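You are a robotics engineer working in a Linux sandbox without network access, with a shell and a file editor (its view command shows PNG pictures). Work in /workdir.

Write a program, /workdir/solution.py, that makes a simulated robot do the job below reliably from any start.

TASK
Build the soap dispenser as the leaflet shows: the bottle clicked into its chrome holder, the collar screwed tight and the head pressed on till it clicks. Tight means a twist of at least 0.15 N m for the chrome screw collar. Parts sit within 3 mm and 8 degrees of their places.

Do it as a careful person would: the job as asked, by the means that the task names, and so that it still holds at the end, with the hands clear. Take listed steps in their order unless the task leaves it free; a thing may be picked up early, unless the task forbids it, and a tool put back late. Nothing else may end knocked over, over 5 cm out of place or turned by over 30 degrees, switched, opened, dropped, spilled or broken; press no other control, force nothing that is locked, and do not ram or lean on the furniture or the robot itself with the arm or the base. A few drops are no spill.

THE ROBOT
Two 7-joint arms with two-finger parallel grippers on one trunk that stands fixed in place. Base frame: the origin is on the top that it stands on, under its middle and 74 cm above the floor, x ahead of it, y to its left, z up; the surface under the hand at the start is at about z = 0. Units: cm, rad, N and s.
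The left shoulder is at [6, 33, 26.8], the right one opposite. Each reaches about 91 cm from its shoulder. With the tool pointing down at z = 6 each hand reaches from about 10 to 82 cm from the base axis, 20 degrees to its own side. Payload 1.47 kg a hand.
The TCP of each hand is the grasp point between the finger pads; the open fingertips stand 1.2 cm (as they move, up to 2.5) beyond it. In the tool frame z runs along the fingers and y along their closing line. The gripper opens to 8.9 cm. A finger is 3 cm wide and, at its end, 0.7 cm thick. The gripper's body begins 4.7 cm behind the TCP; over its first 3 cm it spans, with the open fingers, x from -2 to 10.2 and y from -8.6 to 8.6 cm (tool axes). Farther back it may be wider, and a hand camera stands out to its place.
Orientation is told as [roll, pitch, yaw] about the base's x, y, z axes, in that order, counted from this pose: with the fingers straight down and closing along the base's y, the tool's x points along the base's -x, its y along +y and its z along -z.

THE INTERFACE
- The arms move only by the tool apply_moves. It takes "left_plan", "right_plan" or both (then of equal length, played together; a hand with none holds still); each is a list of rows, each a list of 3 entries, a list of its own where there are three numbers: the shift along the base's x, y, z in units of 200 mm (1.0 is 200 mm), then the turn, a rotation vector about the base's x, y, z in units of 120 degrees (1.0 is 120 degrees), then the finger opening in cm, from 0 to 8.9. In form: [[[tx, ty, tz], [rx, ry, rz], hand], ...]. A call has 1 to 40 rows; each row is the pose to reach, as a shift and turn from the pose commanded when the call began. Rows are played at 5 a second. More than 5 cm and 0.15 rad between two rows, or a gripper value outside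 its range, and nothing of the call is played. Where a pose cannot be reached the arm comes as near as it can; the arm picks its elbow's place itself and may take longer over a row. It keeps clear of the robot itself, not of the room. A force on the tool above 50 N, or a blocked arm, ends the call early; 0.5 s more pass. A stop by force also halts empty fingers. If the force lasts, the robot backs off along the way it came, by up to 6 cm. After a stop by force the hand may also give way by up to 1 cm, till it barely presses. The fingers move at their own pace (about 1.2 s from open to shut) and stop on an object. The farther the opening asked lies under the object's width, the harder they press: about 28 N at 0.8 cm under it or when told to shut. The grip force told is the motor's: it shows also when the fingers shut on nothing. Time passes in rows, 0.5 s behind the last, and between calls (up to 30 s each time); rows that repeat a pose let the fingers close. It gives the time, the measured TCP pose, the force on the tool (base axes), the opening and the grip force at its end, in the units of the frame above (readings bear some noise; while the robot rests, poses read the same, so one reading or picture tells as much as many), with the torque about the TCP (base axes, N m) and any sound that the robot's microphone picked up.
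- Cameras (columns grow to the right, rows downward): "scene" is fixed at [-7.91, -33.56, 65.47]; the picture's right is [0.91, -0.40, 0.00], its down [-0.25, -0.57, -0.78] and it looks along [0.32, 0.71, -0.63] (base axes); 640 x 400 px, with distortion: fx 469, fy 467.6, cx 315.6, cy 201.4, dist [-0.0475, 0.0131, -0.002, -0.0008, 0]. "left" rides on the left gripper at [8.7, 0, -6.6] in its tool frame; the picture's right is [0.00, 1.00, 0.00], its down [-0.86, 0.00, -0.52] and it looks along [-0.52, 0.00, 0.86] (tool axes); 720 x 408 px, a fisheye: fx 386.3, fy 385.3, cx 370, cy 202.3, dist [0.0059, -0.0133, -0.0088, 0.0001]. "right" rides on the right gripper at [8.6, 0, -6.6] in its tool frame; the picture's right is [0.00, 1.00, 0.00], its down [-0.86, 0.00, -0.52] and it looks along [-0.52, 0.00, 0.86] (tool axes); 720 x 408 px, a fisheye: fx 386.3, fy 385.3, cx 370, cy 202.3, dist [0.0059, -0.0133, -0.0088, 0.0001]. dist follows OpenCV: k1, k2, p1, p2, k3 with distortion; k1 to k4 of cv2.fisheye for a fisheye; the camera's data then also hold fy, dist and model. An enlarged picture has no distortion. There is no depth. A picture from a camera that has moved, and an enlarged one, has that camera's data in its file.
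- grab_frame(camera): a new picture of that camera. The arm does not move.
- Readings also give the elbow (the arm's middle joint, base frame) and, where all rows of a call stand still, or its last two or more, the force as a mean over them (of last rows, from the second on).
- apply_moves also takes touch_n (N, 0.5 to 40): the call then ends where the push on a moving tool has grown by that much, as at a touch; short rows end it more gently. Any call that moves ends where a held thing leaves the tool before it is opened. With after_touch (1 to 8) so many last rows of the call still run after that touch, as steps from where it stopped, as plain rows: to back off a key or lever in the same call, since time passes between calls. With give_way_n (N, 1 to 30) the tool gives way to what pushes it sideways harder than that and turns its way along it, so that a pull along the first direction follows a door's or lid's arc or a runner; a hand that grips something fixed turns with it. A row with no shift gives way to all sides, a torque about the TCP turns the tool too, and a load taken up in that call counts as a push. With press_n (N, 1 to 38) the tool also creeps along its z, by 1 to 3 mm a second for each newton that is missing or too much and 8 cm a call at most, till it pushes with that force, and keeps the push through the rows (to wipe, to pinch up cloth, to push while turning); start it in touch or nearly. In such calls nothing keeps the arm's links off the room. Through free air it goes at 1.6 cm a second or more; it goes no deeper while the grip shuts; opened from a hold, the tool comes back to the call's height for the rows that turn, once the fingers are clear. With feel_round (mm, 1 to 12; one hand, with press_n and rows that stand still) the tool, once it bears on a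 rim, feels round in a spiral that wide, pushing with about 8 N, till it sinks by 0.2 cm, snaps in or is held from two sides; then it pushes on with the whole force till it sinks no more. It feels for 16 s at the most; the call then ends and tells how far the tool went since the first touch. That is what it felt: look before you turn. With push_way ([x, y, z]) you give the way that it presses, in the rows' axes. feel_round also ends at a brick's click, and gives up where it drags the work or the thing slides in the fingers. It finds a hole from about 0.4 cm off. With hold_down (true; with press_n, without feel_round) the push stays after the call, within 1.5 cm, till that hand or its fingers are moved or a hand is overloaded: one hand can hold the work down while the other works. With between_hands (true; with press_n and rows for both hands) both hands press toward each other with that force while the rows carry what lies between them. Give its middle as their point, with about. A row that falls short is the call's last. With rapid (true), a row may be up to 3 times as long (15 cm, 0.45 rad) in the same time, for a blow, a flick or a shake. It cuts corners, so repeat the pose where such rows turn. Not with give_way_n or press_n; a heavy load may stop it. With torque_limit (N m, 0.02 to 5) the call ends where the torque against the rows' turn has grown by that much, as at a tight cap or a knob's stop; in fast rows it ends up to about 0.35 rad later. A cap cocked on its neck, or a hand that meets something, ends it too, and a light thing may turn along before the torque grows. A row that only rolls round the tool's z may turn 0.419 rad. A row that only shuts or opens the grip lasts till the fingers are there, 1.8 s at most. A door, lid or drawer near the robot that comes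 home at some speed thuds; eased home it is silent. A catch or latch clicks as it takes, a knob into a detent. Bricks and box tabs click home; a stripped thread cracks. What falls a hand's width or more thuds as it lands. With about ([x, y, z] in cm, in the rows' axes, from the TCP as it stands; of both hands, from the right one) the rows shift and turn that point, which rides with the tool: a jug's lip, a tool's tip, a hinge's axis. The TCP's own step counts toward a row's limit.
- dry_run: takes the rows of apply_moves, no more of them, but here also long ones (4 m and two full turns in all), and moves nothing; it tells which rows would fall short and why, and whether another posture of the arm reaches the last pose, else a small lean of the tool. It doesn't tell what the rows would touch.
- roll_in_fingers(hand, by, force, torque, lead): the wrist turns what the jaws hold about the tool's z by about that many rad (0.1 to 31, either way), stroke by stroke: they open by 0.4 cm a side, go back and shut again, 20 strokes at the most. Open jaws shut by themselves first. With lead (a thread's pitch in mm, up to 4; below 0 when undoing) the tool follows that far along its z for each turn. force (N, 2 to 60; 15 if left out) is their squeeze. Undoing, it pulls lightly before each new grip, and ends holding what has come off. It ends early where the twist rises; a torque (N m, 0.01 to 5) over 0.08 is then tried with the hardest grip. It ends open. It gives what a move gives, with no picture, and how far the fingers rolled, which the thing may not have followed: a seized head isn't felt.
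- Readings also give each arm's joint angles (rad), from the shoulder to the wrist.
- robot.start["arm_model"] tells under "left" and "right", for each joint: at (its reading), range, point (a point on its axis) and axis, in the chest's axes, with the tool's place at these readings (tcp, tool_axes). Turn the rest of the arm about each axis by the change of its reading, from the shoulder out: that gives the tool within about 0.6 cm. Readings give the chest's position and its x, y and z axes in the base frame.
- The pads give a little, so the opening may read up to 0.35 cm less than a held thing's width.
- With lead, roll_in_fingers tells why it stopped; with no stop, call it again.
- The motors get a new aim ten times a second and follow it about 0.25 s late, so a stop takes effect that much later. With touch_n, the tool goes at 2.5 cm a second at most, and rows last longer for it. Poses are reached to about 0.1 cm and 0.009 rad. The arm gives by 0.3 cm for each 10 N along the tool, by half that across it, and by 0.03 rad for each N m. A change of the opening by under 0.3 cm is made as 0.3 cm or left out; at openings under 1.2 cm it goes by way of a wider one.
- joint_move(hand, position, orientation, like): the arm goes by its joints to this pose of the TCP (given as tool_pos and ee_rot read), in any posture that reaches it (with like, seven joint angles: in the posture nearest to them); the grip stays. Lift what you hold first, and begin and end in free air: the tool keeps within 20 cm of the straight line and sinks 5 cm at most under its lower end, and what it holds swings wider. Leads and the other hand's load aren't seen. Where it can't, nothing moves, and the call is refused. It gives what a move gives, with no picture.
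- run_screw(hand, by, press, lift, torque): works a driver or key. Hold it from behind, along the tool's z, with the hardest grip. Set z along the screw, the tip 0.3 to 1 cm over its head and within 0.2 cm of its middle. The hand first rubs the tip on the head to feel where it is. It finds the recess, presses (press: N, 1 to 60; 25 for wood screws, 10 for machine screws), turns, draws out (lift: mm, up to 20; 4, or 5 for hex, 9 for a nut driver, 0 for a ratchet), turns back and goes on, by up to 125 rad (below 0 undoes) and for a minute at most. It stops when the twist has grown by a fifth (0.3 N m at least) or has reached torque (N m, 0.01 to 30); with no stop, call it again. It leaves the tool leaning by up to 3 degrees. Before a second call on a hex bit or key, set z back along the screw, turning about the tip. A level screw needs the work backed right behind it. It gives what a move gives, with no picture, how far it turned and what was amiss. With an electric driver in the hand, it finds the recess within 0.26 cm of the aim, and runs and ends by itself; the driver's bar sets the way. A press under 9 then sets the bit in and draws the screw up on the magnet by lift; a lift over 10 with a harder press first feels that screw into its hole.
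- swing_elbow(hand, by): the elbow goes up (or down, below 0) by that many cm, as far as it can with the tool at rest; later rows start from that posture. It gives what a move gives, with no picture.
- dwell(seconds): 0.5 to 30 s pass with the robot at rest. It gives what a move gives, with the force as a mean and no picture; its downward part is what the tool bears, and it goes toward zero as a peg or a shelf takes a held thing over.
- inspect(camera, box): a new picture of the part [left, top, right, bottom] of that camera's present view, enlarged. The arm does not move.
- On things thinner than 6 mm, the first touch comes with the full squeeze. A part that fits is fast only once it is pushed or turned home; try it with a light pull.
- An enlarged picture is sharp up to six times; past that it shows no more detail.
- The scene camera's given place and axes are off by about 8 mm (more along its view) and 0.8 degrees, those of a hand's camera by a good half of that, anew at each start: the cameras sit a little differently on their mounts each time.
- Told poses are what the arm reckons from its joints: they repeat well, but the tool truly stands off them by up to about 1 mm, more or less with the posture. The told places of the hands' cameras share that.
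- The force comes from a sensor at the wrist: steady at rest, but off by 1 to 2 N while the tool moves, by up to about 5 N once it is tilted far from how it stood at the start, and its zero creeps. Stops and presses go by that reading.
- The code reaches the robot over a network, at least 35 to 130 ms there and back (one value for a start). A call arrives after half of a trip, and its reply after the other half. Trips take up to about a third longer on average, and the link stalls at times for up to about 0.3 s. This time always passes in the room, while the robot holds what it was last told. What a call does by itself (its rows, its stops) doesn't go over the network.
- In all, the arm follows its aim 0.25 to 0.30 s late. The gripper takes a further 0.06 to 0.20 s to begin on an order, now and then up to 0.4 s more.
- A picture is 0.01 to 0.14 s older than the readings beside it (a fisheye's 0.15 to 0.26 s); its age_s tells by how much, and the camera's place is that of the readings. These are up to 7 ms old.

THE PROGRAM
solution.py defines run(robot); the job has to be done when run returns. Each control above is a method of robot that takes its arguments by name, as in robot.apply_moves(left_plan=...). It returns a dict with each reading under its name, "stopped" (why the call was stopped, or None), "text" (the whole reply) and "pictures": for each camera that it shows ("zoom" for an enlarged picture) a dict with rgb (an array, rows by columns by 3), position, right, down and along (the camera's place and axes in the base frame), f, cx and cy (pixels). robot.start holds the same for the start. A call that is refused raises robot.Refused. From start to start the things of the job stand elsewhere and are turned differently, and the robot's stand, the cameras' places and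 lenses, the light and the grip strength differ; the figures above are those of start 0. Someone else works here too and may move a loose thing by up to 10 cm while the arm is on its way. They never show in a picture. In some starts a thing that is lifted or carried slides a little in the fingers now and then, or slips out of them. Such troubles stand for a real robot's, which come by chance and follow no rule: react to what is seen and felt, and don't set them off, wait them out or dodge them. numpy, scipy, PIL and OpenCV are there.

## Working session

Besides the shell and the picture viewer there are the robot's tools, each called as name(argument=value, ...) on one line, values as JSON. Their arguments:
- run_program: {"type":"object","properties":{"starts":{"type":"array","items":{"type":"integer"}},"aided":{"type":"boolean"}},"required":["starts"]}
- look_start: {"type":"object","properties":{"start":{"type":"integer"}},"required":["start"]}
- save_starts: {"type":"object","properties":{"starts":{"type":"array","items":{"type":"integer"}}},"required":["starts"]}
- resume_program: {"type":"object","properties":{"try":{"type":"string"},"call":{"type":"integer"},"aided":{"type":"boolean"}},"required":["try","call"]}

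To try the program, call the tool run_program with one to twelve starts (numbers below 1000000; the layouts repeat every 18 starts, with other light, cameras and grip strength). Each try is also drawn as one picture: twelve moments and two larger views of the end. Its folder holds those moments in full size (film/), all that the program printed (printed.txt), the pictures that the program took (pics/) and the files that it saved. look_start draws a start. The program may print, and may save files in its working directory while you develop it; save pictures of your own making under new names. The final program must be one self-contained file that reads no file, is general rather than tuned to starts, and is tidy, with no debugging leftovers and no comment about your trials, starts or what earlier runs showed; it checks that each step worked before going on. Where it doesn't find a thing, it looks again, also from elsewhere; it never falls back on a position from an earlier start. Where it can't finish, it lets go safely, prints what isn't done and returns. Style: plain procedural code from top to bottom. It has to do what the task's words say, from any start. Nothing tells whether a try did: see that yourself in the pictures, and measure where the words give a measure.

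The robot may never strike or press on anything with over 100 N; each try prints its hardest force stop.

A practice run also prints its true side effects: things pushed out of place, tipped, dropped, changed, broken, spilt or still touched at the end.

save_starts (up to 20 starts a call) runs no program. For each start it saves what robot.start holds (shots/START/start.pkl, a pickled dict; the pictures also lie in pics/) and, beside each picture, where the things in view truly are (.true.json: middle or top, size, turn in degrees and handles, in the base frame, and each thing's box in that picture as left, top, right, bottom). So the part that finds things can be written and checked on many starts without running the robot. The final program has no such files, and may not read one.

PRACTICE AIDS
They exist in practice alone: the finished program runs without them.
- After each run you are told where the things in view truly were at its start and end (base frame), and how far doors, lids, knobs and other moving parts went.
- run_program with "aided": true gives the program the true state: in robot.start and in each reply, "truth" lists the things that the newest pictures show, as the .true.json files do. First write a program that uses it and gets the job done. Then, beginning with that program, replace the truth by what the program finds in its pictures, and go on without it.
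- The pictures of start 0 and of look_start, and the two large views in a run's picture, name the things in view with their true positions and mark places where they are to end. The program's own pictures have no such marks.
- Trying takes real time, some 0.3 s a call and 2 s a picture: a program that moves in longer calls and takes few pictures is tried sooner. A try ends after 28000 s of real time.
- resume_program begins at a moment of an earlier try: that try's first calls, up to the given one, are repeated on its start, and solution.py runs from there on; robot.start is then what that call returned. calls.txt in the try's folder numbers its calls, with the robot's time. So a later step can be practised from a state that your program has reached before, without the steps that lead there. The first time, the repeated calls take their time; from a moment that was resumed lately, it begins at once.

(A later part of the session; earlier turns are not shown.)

```bash
cd /workdir && cat dev/src/h_handle.py
```

```text
# ---------------------------------------------------------------- close looks

def size_of(name):
    return length(SHAPES[name]["points"] - SHAPES[name]["height"] / 2 * UP).max()


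def look_past_hand(hand, point=None, half=0.0):
    """A picture in which all is marked that the hand and its load hide."""
    picture = cover_hand(look(hand, point, half))
    if held:
        cover(picture, put(inverse(mounts[hand]) @ held["pose"], SHAPES[held["name"]]["faces"]), 15)
    return picture


def close_pictures(hand, name):
    """Two pictures of a thing: from here, and after a level step to where the camera is most nearly over it."""
    pictures, middle = [look_past_hand(hand)], middle_of(name, places[name])
    steps = np.mgrid[-12:13:2, -12:13:2, 0:1].reshape(3, -1).T
    cameras = shifted(tool(hand), steps) @ mounts[hand]
    merit = (matches(pictures[0], SHAPES[name], inverse(cameras) @ places[name], 1)[1]
             + 2 * unit(cameras[:, :3, 3] - middle)[:, 2] - 0.02 * abs(length(steps) - 6))
    for step in steps[np.argsort(-merit)[:40:2]]:
        if is_clear(hand, shifted(tool(hand), np.linspace(STILL, step, 6))):
            glide(hand, shifted(tool(hand), step))
            break
    pictures.append(look_past_hand(hand, middle, size_of(name) + 2))
    cover_others(pictures, name)
    return pictures


def find_near(name, pictures):
    """Seeks a loose part where it was last seen, then farther round. Notes its place; tells whether it was found."""
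    spot, usual = middle_of(name, places[name]), max(USUAL_SCORE[name], 0.4)
    found = [polished(name, places[name], pictures, 0.3, 0.1)]
    for reach, needed in ((3.5, 0.8), (13, 0.6)):
        if name in taken or name not in ON_BOARD:
            found.append(best_guess(name, pictures, spot[:2] - reach, spot[:2] + reach, 1.5))
        score, pose = max(found, key=lambda guess: guess[0])
        if score > needed * usual:
            places[name] = pose
            refit_neighbours(name, pictures)
            return True
    return False


def refit_neighbours(name, pictures):
    for other in neighbours(name):
        places[other] = fit(other, places[other], pictures, [0.2, 0.2, 0, 0, 0, 0.04])


def neighbours(name):
    """The loose parts within 4 cm of this one, the nearest first."""
    points = {other: skin_of(other) for other in loose_parts()}
    gaps = {other: cdist(points[other], points[name]).min() for other in points if other != name}
    return [other for other in sorted(gaps, key=gaps.get) if gaps[other] < 4]


def loose_parts():
    return [name for name in PARTS if name in places and name not in built]


def refute(name, why):
    """Notes that the part is not where it was thought to lie."""
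    if on_dispenser(name):
        raise RuntimeError(f"the {name} {why}")
    refuted.append((name, middle_of(name, places[name])))
    lose(name, why)


def lose(name, why):
    """Forgets the part's place, so that it is sought anew."""
    held.clear()
    taken.add(name)
    del places[name]
    raise RuntimeError(f"the {name} {why}")


# ---------------------------------------------------------------- taking and setting down

# part -> the tilts, in degrees, at which it may be set down, the best first; from a slant it falls upright
SET_DOWN = {"bottle": (90, 0), "seal": (0, 55), "chamber": (83,), "ball": (0,), "spring": (0, 90), "piston": (94,),
            "collar": (0, 30, 90), "head": (0, 74)}


def feel_load():
    """Notices when the held part is no longer in the fingers. Over the dispenser it may have fallen into place."""
    if held and (state[held["hand"] + "_gripper_force"] < 4 or state[held["hand"] + "_opening"] < held["width"] - 0.4):
        name, places[held["name"]] = held["name"], tool(held["hand"]) @ held["pose"]
        if not on_dispenser(name):
            lose(name, "has slipped out of the fingers")
        held.clear()
        places[name] = in_dispenser(HEIGHTS[name][1])
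        raise RuntimeError(f"the {name} has slipped out over the dispenser")


def on_dispenser(name):
    """Whether the part is the next to go in, and was last seen upright over the holder."""
    return (name == PARTS[len(built)] and name in taken and name in places and tilt(places[name]) < 0.5
            and length((middle_of(name, places[name]) - places["holder"][:3, 3])[:2]) < 1.5)


def back_off():
    """Returns a hand that is among the things to where it came from."""
    if state["way back"]:
        hand, pose = state["way back"]
        state["way back"] = None
        glide(hand, pose, 1.0)


def park_both():
    back_off()
    for hand in SIDE:
        park(hand)


def nearest_to(pose, poses):
    return poses[abs(poses - pose)[:, :3, :3].sum((1, 2)).argmin()]


def close_in(name, plan):
    """Goes to the planned grasp by way of a close look; tells whether the part lies as the plan has it."""
    hand, opening = plan["hand"], plan["width"] + 1
    grip(hand, opening)
    if not travel(hand, shifted(plan["pose"], plan["way"]), plan["posture"]):
        return False
    if not find_near(name, close_pictures(hand, name)):
        shunned.append((hand, plan["posture"]))
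        study(name)
        return False
    pose = nearest_to(plan["pose"], equal_poses(name, places[name]) @ inverse(plan["grasp"]))
    change, path = abs(pose - plan["pose"]), shifted(pose, np.linspace(STILL, plan["way"], 12))
    room = hand_gaps(path, opening, obstacles(hand, name)).min()
    if change[:3, 3].max() > 1.5 or change[:3, :3].max() > 0.2 or room < 0.04:
        return False
    state["way back"] = hand, path[-1]
    glide(hand, path[-1])
    for k in (3, 1, 0):
        if move(hand, path[k], 0.4, touch_n=5) and move(hand, path[k], 0.1, touch_n=4):
            break
    if length((tool(hand) - pose)[:3, 3]) > 0.3:
        raise RuntimeError(f"the hand has stopped short of the {name}")
    return still_there(hand, name)


def still_there(hand, name):
    """Whether as much of the part as the hand can see lies where it was found."""
    picture = look_past_hand(hand, middle_of(name, places[name]), size_of(name) + 1)
    cover_others([picture], name)
    found, shown = matches(picture, SHAPES[name], to_camera(picture) @ places[name][None], 0.15)
    return shown[0] < 0.25 or found[0] > 0.4 * USUAL_SCORE[name] * shown[0]


def pick_up(name, goals, free):
    """Lifts the part in a grasp that serves one of the goals; tells whether there is such a grasp."""
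    for _ in range(6):
        park_both()
        plan = plan_grasp(name, goals, free)
        if not plan:
            return False
        if close_in(name, plan):
            break
    else:
        raise RuntimeError(f"the {name} does not lie as it seemed to")
    hand, width = plan["hand"], plan["width"]
    pose = nearest_to(plan["grasp"], inverse(tool(hand)) @ equal_poses(name, places[name]))
    grip(hand, max(width - SQUEEZE[name], 0.2))
    if abs(state[hand + "_opening"] - width + 0.05) > 0.25 or state[hand + "_gripper_force"] < 4:
        grip(hand, width + 1.0)
        refute(name, "is not between the fingers")
    held.update(hand=hand, name=name, width=width, pose=shifted(pose, -middle_of(name, pose) * Y))
    taken.add(name)
    note_load()
    start = tool(hand)
    for shift in plan["out"][[0, 6]]:
        if shift.any() and move(hand, shifted(start, shift), 0.4, touch_n=10):
            feel_load()
            move(hand, start, 0.4, touch_n=10)
            let_go()
            raise RuntimeError(f"the {name} is caught on something")
    state["way back"] = hand, shifted(start, plan["out"][-1])
    back_off()
    return True


def load_picture():
    hand, name = held["hand"], held["name"]
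    return cover_hand(look(hand, middle_of(name, tool(hand) @ held["pose"]), size_of(name) + 1.5))


def note_load():
    """Notes how the part lies in the fingers, and as the shape "load" those of its edges that show there."""
    hand, name = held["hand"], held["name"]
    picture = load_picture()
    pose = fit(name, tool(hand) @ held["pose"], [picture], [0.05, 0.05, 0.01, 0, 0, 0.02], 0.12)
    held["pose"], pose = inverse(tool(hand)) @ pose, to_camera(picture) @ pose
    points, normal, offset, weight = edge_offsets(picture, SHAPES[name], pose, 0.15)
    points[:, :2] += unit(normal) * (offset / length(normal) * points[:, 2] / picture["f"])[:, None]
    plain = weight >= min(0.6, np.median(weight))
    points, tangents = put(inverse(pose), points[plain]), unit(normal[plain] @ [Y, -X]) @ pose[:3, :3]
    rays = points - inverse(pose)[:3, 3]
    SHAPES["load"] = dict(SHAPES[name], faces=np.zeros((0, 4, 3)), normals=np.zeros((0, 3)), points=points,
                          tangents=tangents, one=-rays, other=rays, flatness=0, sketches={})


def measure_load():
    """Finds how the part lies in the fingers now: it may have slid or swung between the pads."""
    name, before, axes = held["name"], held["pose"], tool(held["hand"])
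    pictures, stiffness = [load_picture()], 50 if name in ("bottle", "ball") else 10

    def rate(tries, slack):
        slid = length(middle_of(name, tries) - middle_of(name, before))
        swung = length((tries - before)[:, :3, 2])
        return likeness("load", axes @ tries, pictures, slack) - 0.1 * np.sqrt(slid + stiffness * swung)

    changes = np.mgrid[-1.5:1.55:0.1, 0:1, -0.8:1.55:0.1, 0:1, -0.35:0.36:0.05, 0:1].reshape(6, -1).T
    tries = nudged(before, changes, SHAPES[name]["height"] / 2)
    spread = [0.1, 0.03, 0.1, 0, 0.1 / stiffness, 0]
    tries = np.array([before] + [inverse(axes) @ fit("load", axes @ pose, pictures, spread, 0.08, axes)
                                 for pose in tries[np.argsort(-rate(tries, 0.08))[:16:2]]])
    held["pose"] = tries[rate(tries, 0.025).argmax()]
    if likeness("load", axes @ held["pose"][None], pictures, 0.025)[0] < 0.18:
        find_swung_load(pictures)
    if name == "head":
        held["pose"] = held["pose"] @ yawed(nozzle_turn(axes @ held["pose"], pictures))


def nozzle_turn(pose, pictures):
    """How far the head has spun about its own axis from that pose, if its nozzle is plainly seen."""
    angles = np.linspace(-0.6, 0.6, 121)
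    scores = np.convolve(likeness("nozzle", pose @ yawed(angles), pictures, 0.07), [0.25, 0.5, 0.25], "same")
    return angles[(scores.clip(0.22) - 0.1 * np.sqrt(abs(angles))).argmax()]


def find_swung_load(pictures):
    """Seeks the held part by its whole shape, wherever it may have swung about the pads."""
    name, axes = held["name"], tool(held["hand"])
    pivot = put(inverse(held["pose"]), (fingertip(held["width"]) - 1) * UP[None])[0, 2]
    changes = np.mgrid[-2:2.1:0.2, 0:1, -1:2.1:0.2, 0:1, -1.6:1.61:0.08, 0:1].reshape(6, -1).T
    tries = axes @ nudged(held["pose"], changes, pivot)
    pose = tries[likeness(name, tries, pictures, 0.2).argmax()]
    pose = fit(name, pose, pictures, [0.2, 0.03, 0.2, 0, 0.1, 0], 0.2, axes)
    swung, unswung = likeness(name, np.array([pose, axes @ held["pose"]]), pictures, 0.06)
    if swung > unswung + 0.1:
        held["pose"] = inverse(axes) @ pose
        note_load()


def carry(goals, leeway):
    """Brings the held part over the handiest of the goals and gives that one; None if none can be reached.

    Leeway: how much higher the part may be let go, should the hand have no room at a goal.
    """
    hand, name = held["hand"], held["name"]
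    for _ in range(3):
        measure_load()
        for ends in (goals, shifted(goals, leeway * UP)):
            _, pose, posture = landing(hand, name, held["width"] + 1, held["pose"], ends, obstacles(hand))
            if pose is not None:
                break
        else:
            break
        if travel(hand, shifted(pose, hover(name) * UP), posture):
            state["way back"] = hand, tool(hand)
            return pose @ held["pose"]
    return None


def let_go():
    hand, width = held["hand"], held["width"]
    places[held["name"]] = tool(hand) @ held["pose"]
    held.clear()
    grip(hand, width + 0.5)
    grip(hand, width + 1)


def set_down():
    """Puts the held part on an open stretch of the table: as it should rest, or else as it hangs in the fingers."""
    hand, name = held["hand"], held["name"]
    lowest = max(load_points(hand)[:, 2].max(), fingertip(held["width"]) + 0.2)
    rests = [resting(name, degrees) for degrees in SET_DOWN[name]] + [frame(lowest * UP, FINGERS_DOWN) @ held["pose"]]
    for rest in rests:
        goal = carry(free_places(name, rest), 0.3)
        if goal is not None:
            break
    else:
        raise RuntimeError(f"there is no room to set the {name} down")
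    measure_load()
    pose = goal @ inverse(held["pose"])
    glide(hand, shifted(pose, 3 * UP))
    move(hand, shifted(pose, -0.1 * UP), 0.15, touch_n=3)
    feel_load()
    let_go()
    back_off()


def set_aside(name):
    """Moves a part to an open stretch of the table; tells whether a hand could get at it."""
    for degrees in SET_DOWN[name]:
        if pick_up(name, free_places(name, resting(name, degrees)), -9 if degrees else 0.2):
            set_down()
            return True
    return False


def dig_out(name):
    """Sets a part aside, if need be after a nearer look and after its neighbours; tells whether that worked."""
    if set_aside(name):
        return True
    study(name)
    others = [other for other in neighbours(name) if other != "ball"]
    return set_aside(name) or any(set_aside(other) and set_aside(name) for other in others)


def blocks_holder(name):
    points = put(inverse(places["holder"]) @ places[name], SHAPES[name]["skin"])
    return abs(points[:, :2]).max(1).min() < 3.2


def gets_hemmed_in(name):
    """Whether a part lies so near the holder that it could not be taken any more when its turn comes."""
    now = dict(places)
    if length((middle_of(name, places[name]) - places["holder"][:3, 3])[:2]) > 14:
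        return False
    places.update({earlier: in_dispenser(HEIGHTS[earlier][2]) for earlier in PARTS[:PARTS.index(name)]})
    plan = plan_grasp(name, entry_poses(name), FREE_END[name])
    places.clear()
    places.update(now)
    return not plan


def clear_holder():
    """Sets aside the parts that lie in the holder, and those that the bottle would hem in."""
    for name in loose_parts():
        if name != "bottle" and blocks_holder(name) and not dig_out(name):
            raise RuntimeError(f"no hand can get the {name} out of the holder")
    for name in loose_parts():
        park_both()
        if name != "bottle" and name not in ON_BOARD and state["mishaps"] < 5 and gets_hemmed_in(name):
            dig_out(name)


def fetch(name):
    """Takes up the part so that it can go in. What hinders that, or the part itself, is put elsewhere first."""
    for k in range(8):
        if pick_up(name, entry_poses(name), FREE_END[name]):
            return
        if k % 2 == 0:
            study(name)
        elif not any(set_aside(other) for other in [name] + neighbours(name)):
            break
    raise RuntimeError(f"no hand can get at the {name}")


def study(name):
    """Takes a nearer look at a loose part, from above."""
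    if not find_near(name, close_pictures(view(middle_of(name, places[name]), 28), name)):
        refute(name, "is not where it was seen")
```

```bash
cd /workdir && cat dev/src/i_steps.py
```

```text
# ---------------------------------------------------------------- putting a part in

# part -> the thing that it is aimed at, the hardest push on it in the fingers, and how much too high it may be let go
ENTRIES = {"bottle": ("holder", 8, 1.5), "seal": ("bottle", 3, 0.3), "chamber": ("seal", 4, 0.3),
           "ball": ("chamber", 3, 1.5), "spring": ("chamber", 3, 0.3), "piston": ("chamber", 20, 0.3),
           "collar": ("chamber", 4, 0.3), "head": ("collar", 3, 0.0)}


def height_of(hand):
    return tool(hand)[2, 3]


def tips_at(hand):
    return height_of(hand) - fingertip(openings[hand])


def press(hand, force, depth, done=bool):
    """Pushes down step by step till done(), or up to that force or depth, then eases off.

    The arm yields sideways under the load. Each step makes up for that, so that nothing is levered,
    and gives way only to a clear push from the side, as that of a chamfer.
    """
    start, zero = tool(hand)[:3, 3], state[hand + "_force"] * LEVEL
    sent = gone = aside = STILL
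    for _ in range(60):
        push = state[hand + "_force"] - zero
        if done() or push[2] > force or gone[2] < -depth:
            break
        aside = aside + unit(push * LEVEL) * np.clip(0.04 * (length(push[:2]) - 0.8 - 0.08 * push[2]), 0, 0.1)
        step = (aside + 0.015 * push - gone).clip(-0.15, 0.15) * LEVEL - min(0.2, force / 40) * UP
        if play(hand, step, STILL, 1):
            return
        sent, gone = sent + step, tool(hand)[:3, 3] - start
    play(hand, gone - sent, STILL, 5)


def top_of(name):
    return put(places[name], SHAPES[name]["height"] * UP[None])[0]


def aim(hand, name):
    """The point on the table under the top of a built-in thing, as this hand sees it from where it is."""
    start, lean_by = tool(hand), 0.025 * (name == "piston")
    spread = [0.2, 0.2, 0.05 * (name == "holder"), lean_by, lean_by, 0.01 * (name == "holder")]
    score, pose = seek(name, places[name], close_pictures(hand, name), spread)
    if score > 0.12:
        places[name] = shifted(pose, (places[name] - pose)[2, 3] * UP)
    glide(hand, start)
    return top_of(name) * LEVEL


def lower(goal, meets):
    """Lowers the held part to its goal, feeling round wherever it is stopped; tells whether it got there.

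    Meets: the height of the part at which it may first touch.
    The head sinks only a little on the rod before it is pressed, so its rim is set on the rod first, to compare.
    """
    hand, name = held["hand"], held["name"]
    pose, (_, force, leeway) = goal @ inverse(held["pose"]), ENTRIES[name]
    enough = pose[2, 3] + leeway
    offsets = [0.1 * np.sqrt(k) * turn((2.4 * k + state["t"]) * UP) @ X for k in range(8 if force < 10 else 3)]
    if name == "head":
        offsets.insert(0, 0.65 * unit(pose[:3, 1] * LEVEL))
    for gap in (1.5, 0.5):
        move(hand, shifted(pose, offsets[0] + (meets + gap - goal[2, 3]) * UP), 0.4, touch_n=4)
    for k, offset in enumerate(offsets):
        if k:
            move(hand, shifted(tool(hand), 0.6 * UP))
            move(hand, shifted(pose, offset + (height_of(hand) - 0.2 - pose[2, 3]) * UP), touch_n=4)
        move(hand, shifted(pose, offset), 0.1, touch_n=2.5)
        if height_of(hand) > enough:
            press(hand, force, height_of(hand) - enough)
        feel_load()
        if name == "head" and k == 0:
            enough = height_of(hand) - 0.09
        elif height_of(hand) < enough + 0.01:
            return True
    return False


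def leave_in(hand, name):
    """Sees that the part will stay when it is let go, and lets it go."""
    if name == "piston":
        press(hand, 13, 0.3)
    if name == "head":
        squeeze = state[hand + "_gripper_force"]
        press(hand, 30, 1.3, lambda: clicks() > 1 or state[hand + "_gripper_force"] < 0.85 * squeeze)
    if name == "chamber":
        path = shifted(tool(hand), np.outer(np.arange(0.1, 2, 0.1), -UP))
        press(hand, 5, 0.1 * np.cumprod(hand_gaps(path, held["width"], obstacles(hand)) > 0.2).sum())
    let_go()
    if name == "chamber":
        grip(hand, 4.6)
        grip(hand, 7.5)
    back_off()


def put_in(name):
    """Brings the held part into the dispenser and lets it go there. The collar is threaded over the rod first."""
    hand = held["hand"]
    for _ in range(2 if name == "bottle" else 4):
        goal = carry(entry_poses(name), ENTRIES[name][2])
        if goal is None:
            break
        spot = aim(hand, ENTRIES[name][0])
        goal = frame(spot + HEIGHTS[name][1] * UP, nearest_to(goal, entry_poses(name))[:3, :3])
        stages = [(goal, HEIGHTS[name][0])]
        if name == "collar":
            stages = [(frame(aim(hand, "piston") + 14.2 * UP, goal[:3, :3]), 15.3), (goal, 12.6)]
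        measure_load()
        if length((tool(hand) @ held["pose"] - goal)[:3, 2]) < 0.3:
            above = shifted(goal @ inverse(held["pose"]), hover(name) * UP)
            state["way back"] = hand, above
            if all(lower(*stage) for stage in stages):
                return leave_in(hand, name)
        back_off()
    raise RuntimeError(f"the {name} does not go in as it is held")


# ---------------------------------------------------------------- making each part fast

TIGHT = 0.28    # N m: the twist that the collar is given


def stand_over(height, opening, turns=range(0, 360, 15)):
    """Brings a hand, fingers down, to 4 cm over that height of the dispenser; gives the hand."""
    poses = in_dispenser(height + 6.5) @ yawed(np.array(turns) * DEGREE) @ frame(axes=FINGERS_DOWN)

    def go(hand):
        park(other_than(hand))
        go_to_any(hand, poses, descent=height - 7)
        grip(hand, opening)
        state["way back"] = hand, tool(hand)

    return with_either_hand(poses[0, :3, 3], go)


def see_on_dispenser(hand, name):
    """Finds the part about where it was let go, or at a second look farther off, and notes its place."""
    pose, best = places[name], 0.0
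    for spread, needed in (([0.15, 0.15, 0.3, 0.03, 0.03, 0.05], 0.65), ([0.3, 0.3, 2.0, 0.15, 0.15, 0.15], 0.45)):
        pictures = close_pictures(hand, name)
        poses = np.array([pose, seek(name, places[name], pictures, spread)[1]])
        scores = likeness(name, poses, pictures, 0.08)
        pose, best = poses[scores.argmax()], max(best, scores.max())
        if best > needed * max(USUAL_SCORE[name], 0.4):
            places[name] = pose @ yawed(nozzle_turn(pose, pictures) if name == "head" else 0)
            return
    lose(name, "is not on the dispenser")


def come_down(hand, spot, height):
    """Sets the tool straight over a spot and lowers it till the fingertips are at that height."""
    pose = tool(hand)
    pose[:3, :3] = turn(np.cross(pose[:3, 2], -UP)) @ pose[:3, :3]
    pose[:2, 3] = spot[:2]
    glide(hand, pose)
    state["way back"] = hand, pose
    for gap in (1.0, 0.4, 0):
        move(hand, shifted(pose, (height + gap + fingertip(openings[hand]) - pose[2, 3]) * UP), 0.5, touch_n=4)
    if tips_at(hand) > height + 1.2:
        raise RuntimeError(f"the {hand} hand cannot come down on the dispenser")


def press_on(hand, spot, height, force, done=bool):
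    """Presses the fingertips on what stands at about that height; gives the height that it has afterwards."""
    come_down(hand, spot, height + 0.4)
    move(hand, shifted(tool(hand), -1.2 * UP), 0.1, touch_n=3)
    press(hand, force, 1.6, done)
    top = tips_at(hand)
    back_off()
    return top


def clicks():
    """How many of the snap fits hold, by what has been heard."""
    return state["sounds"].count("snap") - state["sounds"].count("pop")


def click_bottle():
    """Presses on the bottle's neck till the holder's catch clicks."""
    hand = stand_over(12, 2.6)
    see_on_dispenser(hand, "bottle")
    top = press_on(hand, places["holder"][:3, 3], 12.2, 40, clicks)
    return clicks() > 0 and abs(top - 11.9) < 0.3


def click_bottle_again():
    """Presses a bottle that has left its catch home again, with a finger on either side of the rod."""
    if press_on(stand_over(20, 2.6), places["holder"][:3, 3], 13.0, 40, clicks) > 13.1:
        raise RuntimeError("the bottle does not go back into its catch")
    state["sounds"] = ["snap"]


def seat_seal():
    """Presses the seal into the neck till its rim is felt at the right height."""
    hand = stand_over(12.7, 2.0)
    see_on_dispenser(hand, "seal")
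    return abs(press_on(hand, places["seal"][:3, 3], 12.8, 40, lambda: tips_at(hand) < 12.25) - 12.22) < 0.17


def set_upright(top):
    """Closes the fingers, along the way that it leans, loosely on the flange of a chamber with its top there."""
    x, y, _ = put(inverse(in_dispenser(0)), top[None])[0]
    hand = stand_over(17, 8.9, np.arctan2(y, x) / DEGREE + np.array([90, 270]))
    come_down(hand, top_of("seal"), 14.2)
    for opening in (3.6, 4.6, 8.9):
        grip(hand, opening)
    back_off()


def seat_chamber():
    """A chamber that has not dropped into the bottle is set upright or pushed down."""
    spot = places["holder"][:3, 3]
    for _ in range(4):
        if "chamber" in bore_shows():
            places["chamber"] = in_dispenser(HEIGHTS["chamber"][2])
            return abs(press_on(stand_over(12.7, 2.0), spot, 12.6, 10) - 12.5) < 0.25
        hand = stand_over(17, 2.0)
        see_on_dispenser(hand, "chamber")
        top = top_of("chamber")
        if length((top - spot)[:2]) > 0.6:
            set_upright(top)
        else:
            press_on(hand, top, max(top[2], 12.6), 10)
    return False


def bore_shows():
    """Which of chamber, ball and spring are at home, seen from straight above: the ball glints, the coil shines."""
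    spot = in_dispenser(12.5)[:3, 3]
    picture = look(view(spot, 19, (0,)), spot, 2)
    score, pose = seek("chamber", in_dispenser(HEIGHTS["chamber"][2]), [picture], [0.15, 0.15, 0, 0, 0, 0])
    ball = frame([*middle_of("chamber", pose)[:2], HEIGHTS["ball"][2]])
    ball = fit("ball", ball, [picture], [0.1, 0.1, 0.1, 0, 0, 0], 0.1)
    rings = loft([(radius, 2.9) for radius in np.arange(0, 0.95, 0.02)], 48, to_camera(picture) @ ball)
    shade = np.log(cv2.remap(picture["rgb"], np.float32(pixels(picture, rings)), None, cv2.INTER_LINEAR).mean(2) + 30)
    glint = min(1, shade[:20].max() - np.median(shade[:20]))
    coil = np.median((shade[27:-4] - np.maximum(shade[23:-8], shade[31:])).max(0))
    signs = score > 0.33, likeness("ball", ball[None], [picture], 0.05)[0] + 0.3 * glint > 0.62, coil > 0.2
    return ("chamber", "ball", "spring")[:np.cumprod(signs).sum()]


def seat_ball():
    if not any("ball" in bore_shows() for _ in range(2)):
        lose("ball", "is not in the chamber")
    return True


def seat_spring():
    """A spring that has caught in the chamber's mouth is tapped down."""
    if "spring" in bore_shows():
        return True
    hand = stand_over(15, 0.0)
    see_on_dispenser(hand, "spring")
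    press_on(hand, top_of("spring"), top_of("spring")[2], 5)
    return "spring" in bore_shows()


def seat_piston():
    """The rod's height is felt, and a piston that sticks in the chamber's mouth is pushed down."""
    hand = stand_over(17.4, 0.0)
    top = press_on(hand, top_of("chamber"), 17.6, 20, lambda: tips_at(hand) < 17.5)
    if top < 17.0:
        lose("piston", "is not in the chamber")
    return top < 17.6


def roll(hand, angle, **options):
    """Turns the tool about the vertical, more slowly where it is to feel its way."""
    return play(hand, STILL, angle * UP, 1 + int(abs(angle) / (0.2 if options else 0.35)), **options)


def roll_to(hand, pose, beyond):
    roll(hand, turn_vector((pose @ inverse(tool(hand)))[:3, :3])[2] + beyond)


def free_roll(hand, step):
    """How far the tool, fingers down, can roll in up to six such steps."""
    return step * max(k for k in range(7) if k == 0 or is_clear(hand, tool(hand) @ yawed(-step * np.arange(k + 1))))


def centred(middle, pose, push):
    """The pose, shifted toward the axis of a thing that pushes so on the fingers that grip it."""
    return shifted(middle, 0.4 * ((pose - middle)[:3, 3] + 0.04 * push) * LEVEL)


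def turn_on(hand, angle, zero):
    """One stroke on the gripped collar, in small steps once it resists; gives the twist at its end."""
    if not roll(hand, angle, press_n=4, give_way_n=1, torque_limit=0.1):
        return 0.0
    for _ in range(14):
        roll(hand, -0.02)
        if state[hand + "_moment"][2] - zero > TIGHT:
            break
    return state[hand + "_moment"][2] - zero


def screw_collar():
    """Turns the collar on, stroke by stroke, till it takes well over the twist that counts as tight.

    A grip off the middle levers the bottle out of its catch; the hand then grips again, better centred.
    """
    hand = stand_over(17.4, 5.6)
    see_on_dispenser(hand, "collar")
    come_down(hand, (middle_of("collar", places["collar"]) + places["holder"][:3, 3]) / 2, 11.5)
    middle, twist, regrips = tool(hand), 0.0, 0
    back, on = free_roll(hand, 0.25), free_roll(hand, -0.25)
    for _ in range(6 + int(25 / max(back - on, 0.5))):
        roll_to(hand, middle, back)
        move(hand, middle @ yawed(-back))
        free, zero = np.array(state[hand + "_force"]), state[hand + "_moment"][2]
        grip(hand, 3.7)
        gripped = abs(state[hand + "_opening"] - 4.5) < 0.25
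        middle = centred(middle, tool(hand), state[hand + "_force"] - free)
        if clicks() or regrips == 6:
            twist = turn_on(hand, on - back, zero)
        else:
            regrips += 1
        pose, push = tool(hand), np.array(state[hand + "_force"])
        grip(hand, 5.6)
        middle = centred(middle, pose, push - state[hand + "_force"])
        if twist > TIGHT or not gripped:
            break
    roll_to(hand, middle, 0)
    back_off()
    places["collar"] = in_dispenser(HEIGHTS["collar"][2])
    see_on_dispenser(hand, "collar")
    return twist > TIGHT and places["collar"][2, 3] < HEIGHTS["collar"][2] + 0.3


def point_nozzle():
    """Turns the head till its nozzle is seen to point toward the robot; tells whether it does."""
    for tolerance in (3, 3.5, 4, 5, 6):
        hand = stand_over(20, 4.2, (60, 90, 120, 240, 270, 300))
        see_on_dispenser(hand, "head")
        off = turn_vector((places["head"] @ inverse(in_dispenser(0)))[:3, :3])[2]
        if abs(off) < tolerance * DEGREE:
            return True
        come_down(hand, top_of("head"), 18.6)
        grip(hand, 2.5)
        roll(hand, -off, torque_limit=0.1)
        grip(hand, 4.2)
        back_off()
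    return False


def click_head():
    """Presses the head firmly onto the rod, and checks its click, its height and its nozzle."""
    hand = stand_over(20, 1.3)
    see_on_dispenser(hand, "head")
    top, spot = top_of("head"), top_of("collar")
    if tilt(places["head"]) > 0.35 or length((top - spot)[:2]) > 1.1:
        return False
    height = press_on(hand, spot, top[2] + 0.3, 40, lambda: clicks() > 1 and state[hand + "_force"][2] > 30)
    places["head"] = shifted(places["head"], (height - top[2]) * UP)
    return abs(height - 19.1) < 0.25 and point_nozzle() and clicks() > 1


# part -> the step that makes it fast and tells whether it is home
FINISH = {"bottle": click_bottle, "seal": seat_seal, "chamber": seat_chamber, "ball": seat_ball,
          "spring": seat_spring, "piston": seat_piston, "collar": screw_collar, "head": click_head}


def build_in(name):
    """Puts the part in and makes it fast.

    One that will not go home is taken out and put in afresh. One that is lost is also sought in its own place.
    """
    if built and not clicks() and not on_dispenser(name):
        click_bottle_again()
    askew, state["askew"] = state["askew"], False
    if name in taken and name not in places and state["mishaps"] % 3 == 2:
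        places[name] = in_dispenser(HEIGHTS[name][2])
    if askew or not on_dispenser(name):
        find_missing(name)
        if not built:
            clear_holder()
        fetch(name)
        put_in(name)
    if not (FINISH[name]() or FINISH[name]()):
        state["askew"] = True
        raise RuntimeError(f"the {name} is not home")
    places[name] = in_dispenser(HEIGHTS[name][2])
    built.append(name)
    shunned.clear()
    state["mishaps"] = 0


# ---------------------------------------------------------------- the job

def begin(robot):
    state.update(robot.start, robot=robot, lenses=robot.start["pictures"], sounds=[], bags=np.zeros((0, 4)),
                 room=np.array([[-50, -60], [75, 70]]), mishaps=0, askew=False)
    state["way back"] = None
    state["parked"] = {hand: postures(hand, parking(hand)[None])[0][0] for hand in SIDE}
    places["stand"] = EYE
    for hand in SIDE:
        mounts[hand], openings[hand] = CAMERA_MOUNT, 8.9
        trail.append((hand, joints(hand)))


def raise_hands():
    for hand in SIDE:
        move(hand, shifted(tool(hand), max(0, 42 - height_of(hand)) * UP), touch_n=15)
    for hand in sorted(SIDE, key=lambda hand: -SIDE[hand] * tool(hand)[1, 3]):
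        park(hand)


def tidy_up():
    """After a mishap: draws the hand back and puts down what it still holds."""
    feel_load()
    back_off()
    if held:
        set_down()


def next_step():
    tidy_up()
    if "holder" not in places:
        raise_hands()
    build_in(PARTS[len(built)])


def let_go_here():
    """Lowers a part that is still held till it touches, and lets it go."""
    if held:
        hand = held["hand"]
        state["way back"] = hand, tool(hand)
        move(hand, shifted(tool(hand), -height_of(hand) * UP), touch_n=3)
        let_go()
        back_off()


def attempt(step):
    """Does a step and tells whether it went well; if not, says what went wrong."""
    try:
        step()
        return True
    except Exception as trouble:
        print("Mishap:", trouble)
        return False


def run(robot):
    """Builds the parts in, one after another. A step that goes wrong is taken up again, ten times at the most."""
    begin(robot)
    while len(built) < len(PARTS) and state["mishaps"] < 10:
        if not attempt(next_step):
            shunned.append(trail[-1])
            state["mishaps"] += 1
    for step in (tidy_up, let_go_here, park_both):
        attempt(step)
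    print("Not done: " + ", ".join(PARTS[len(built):]) if len(built) < len(PARTS) else "The dispenser is built.")
```

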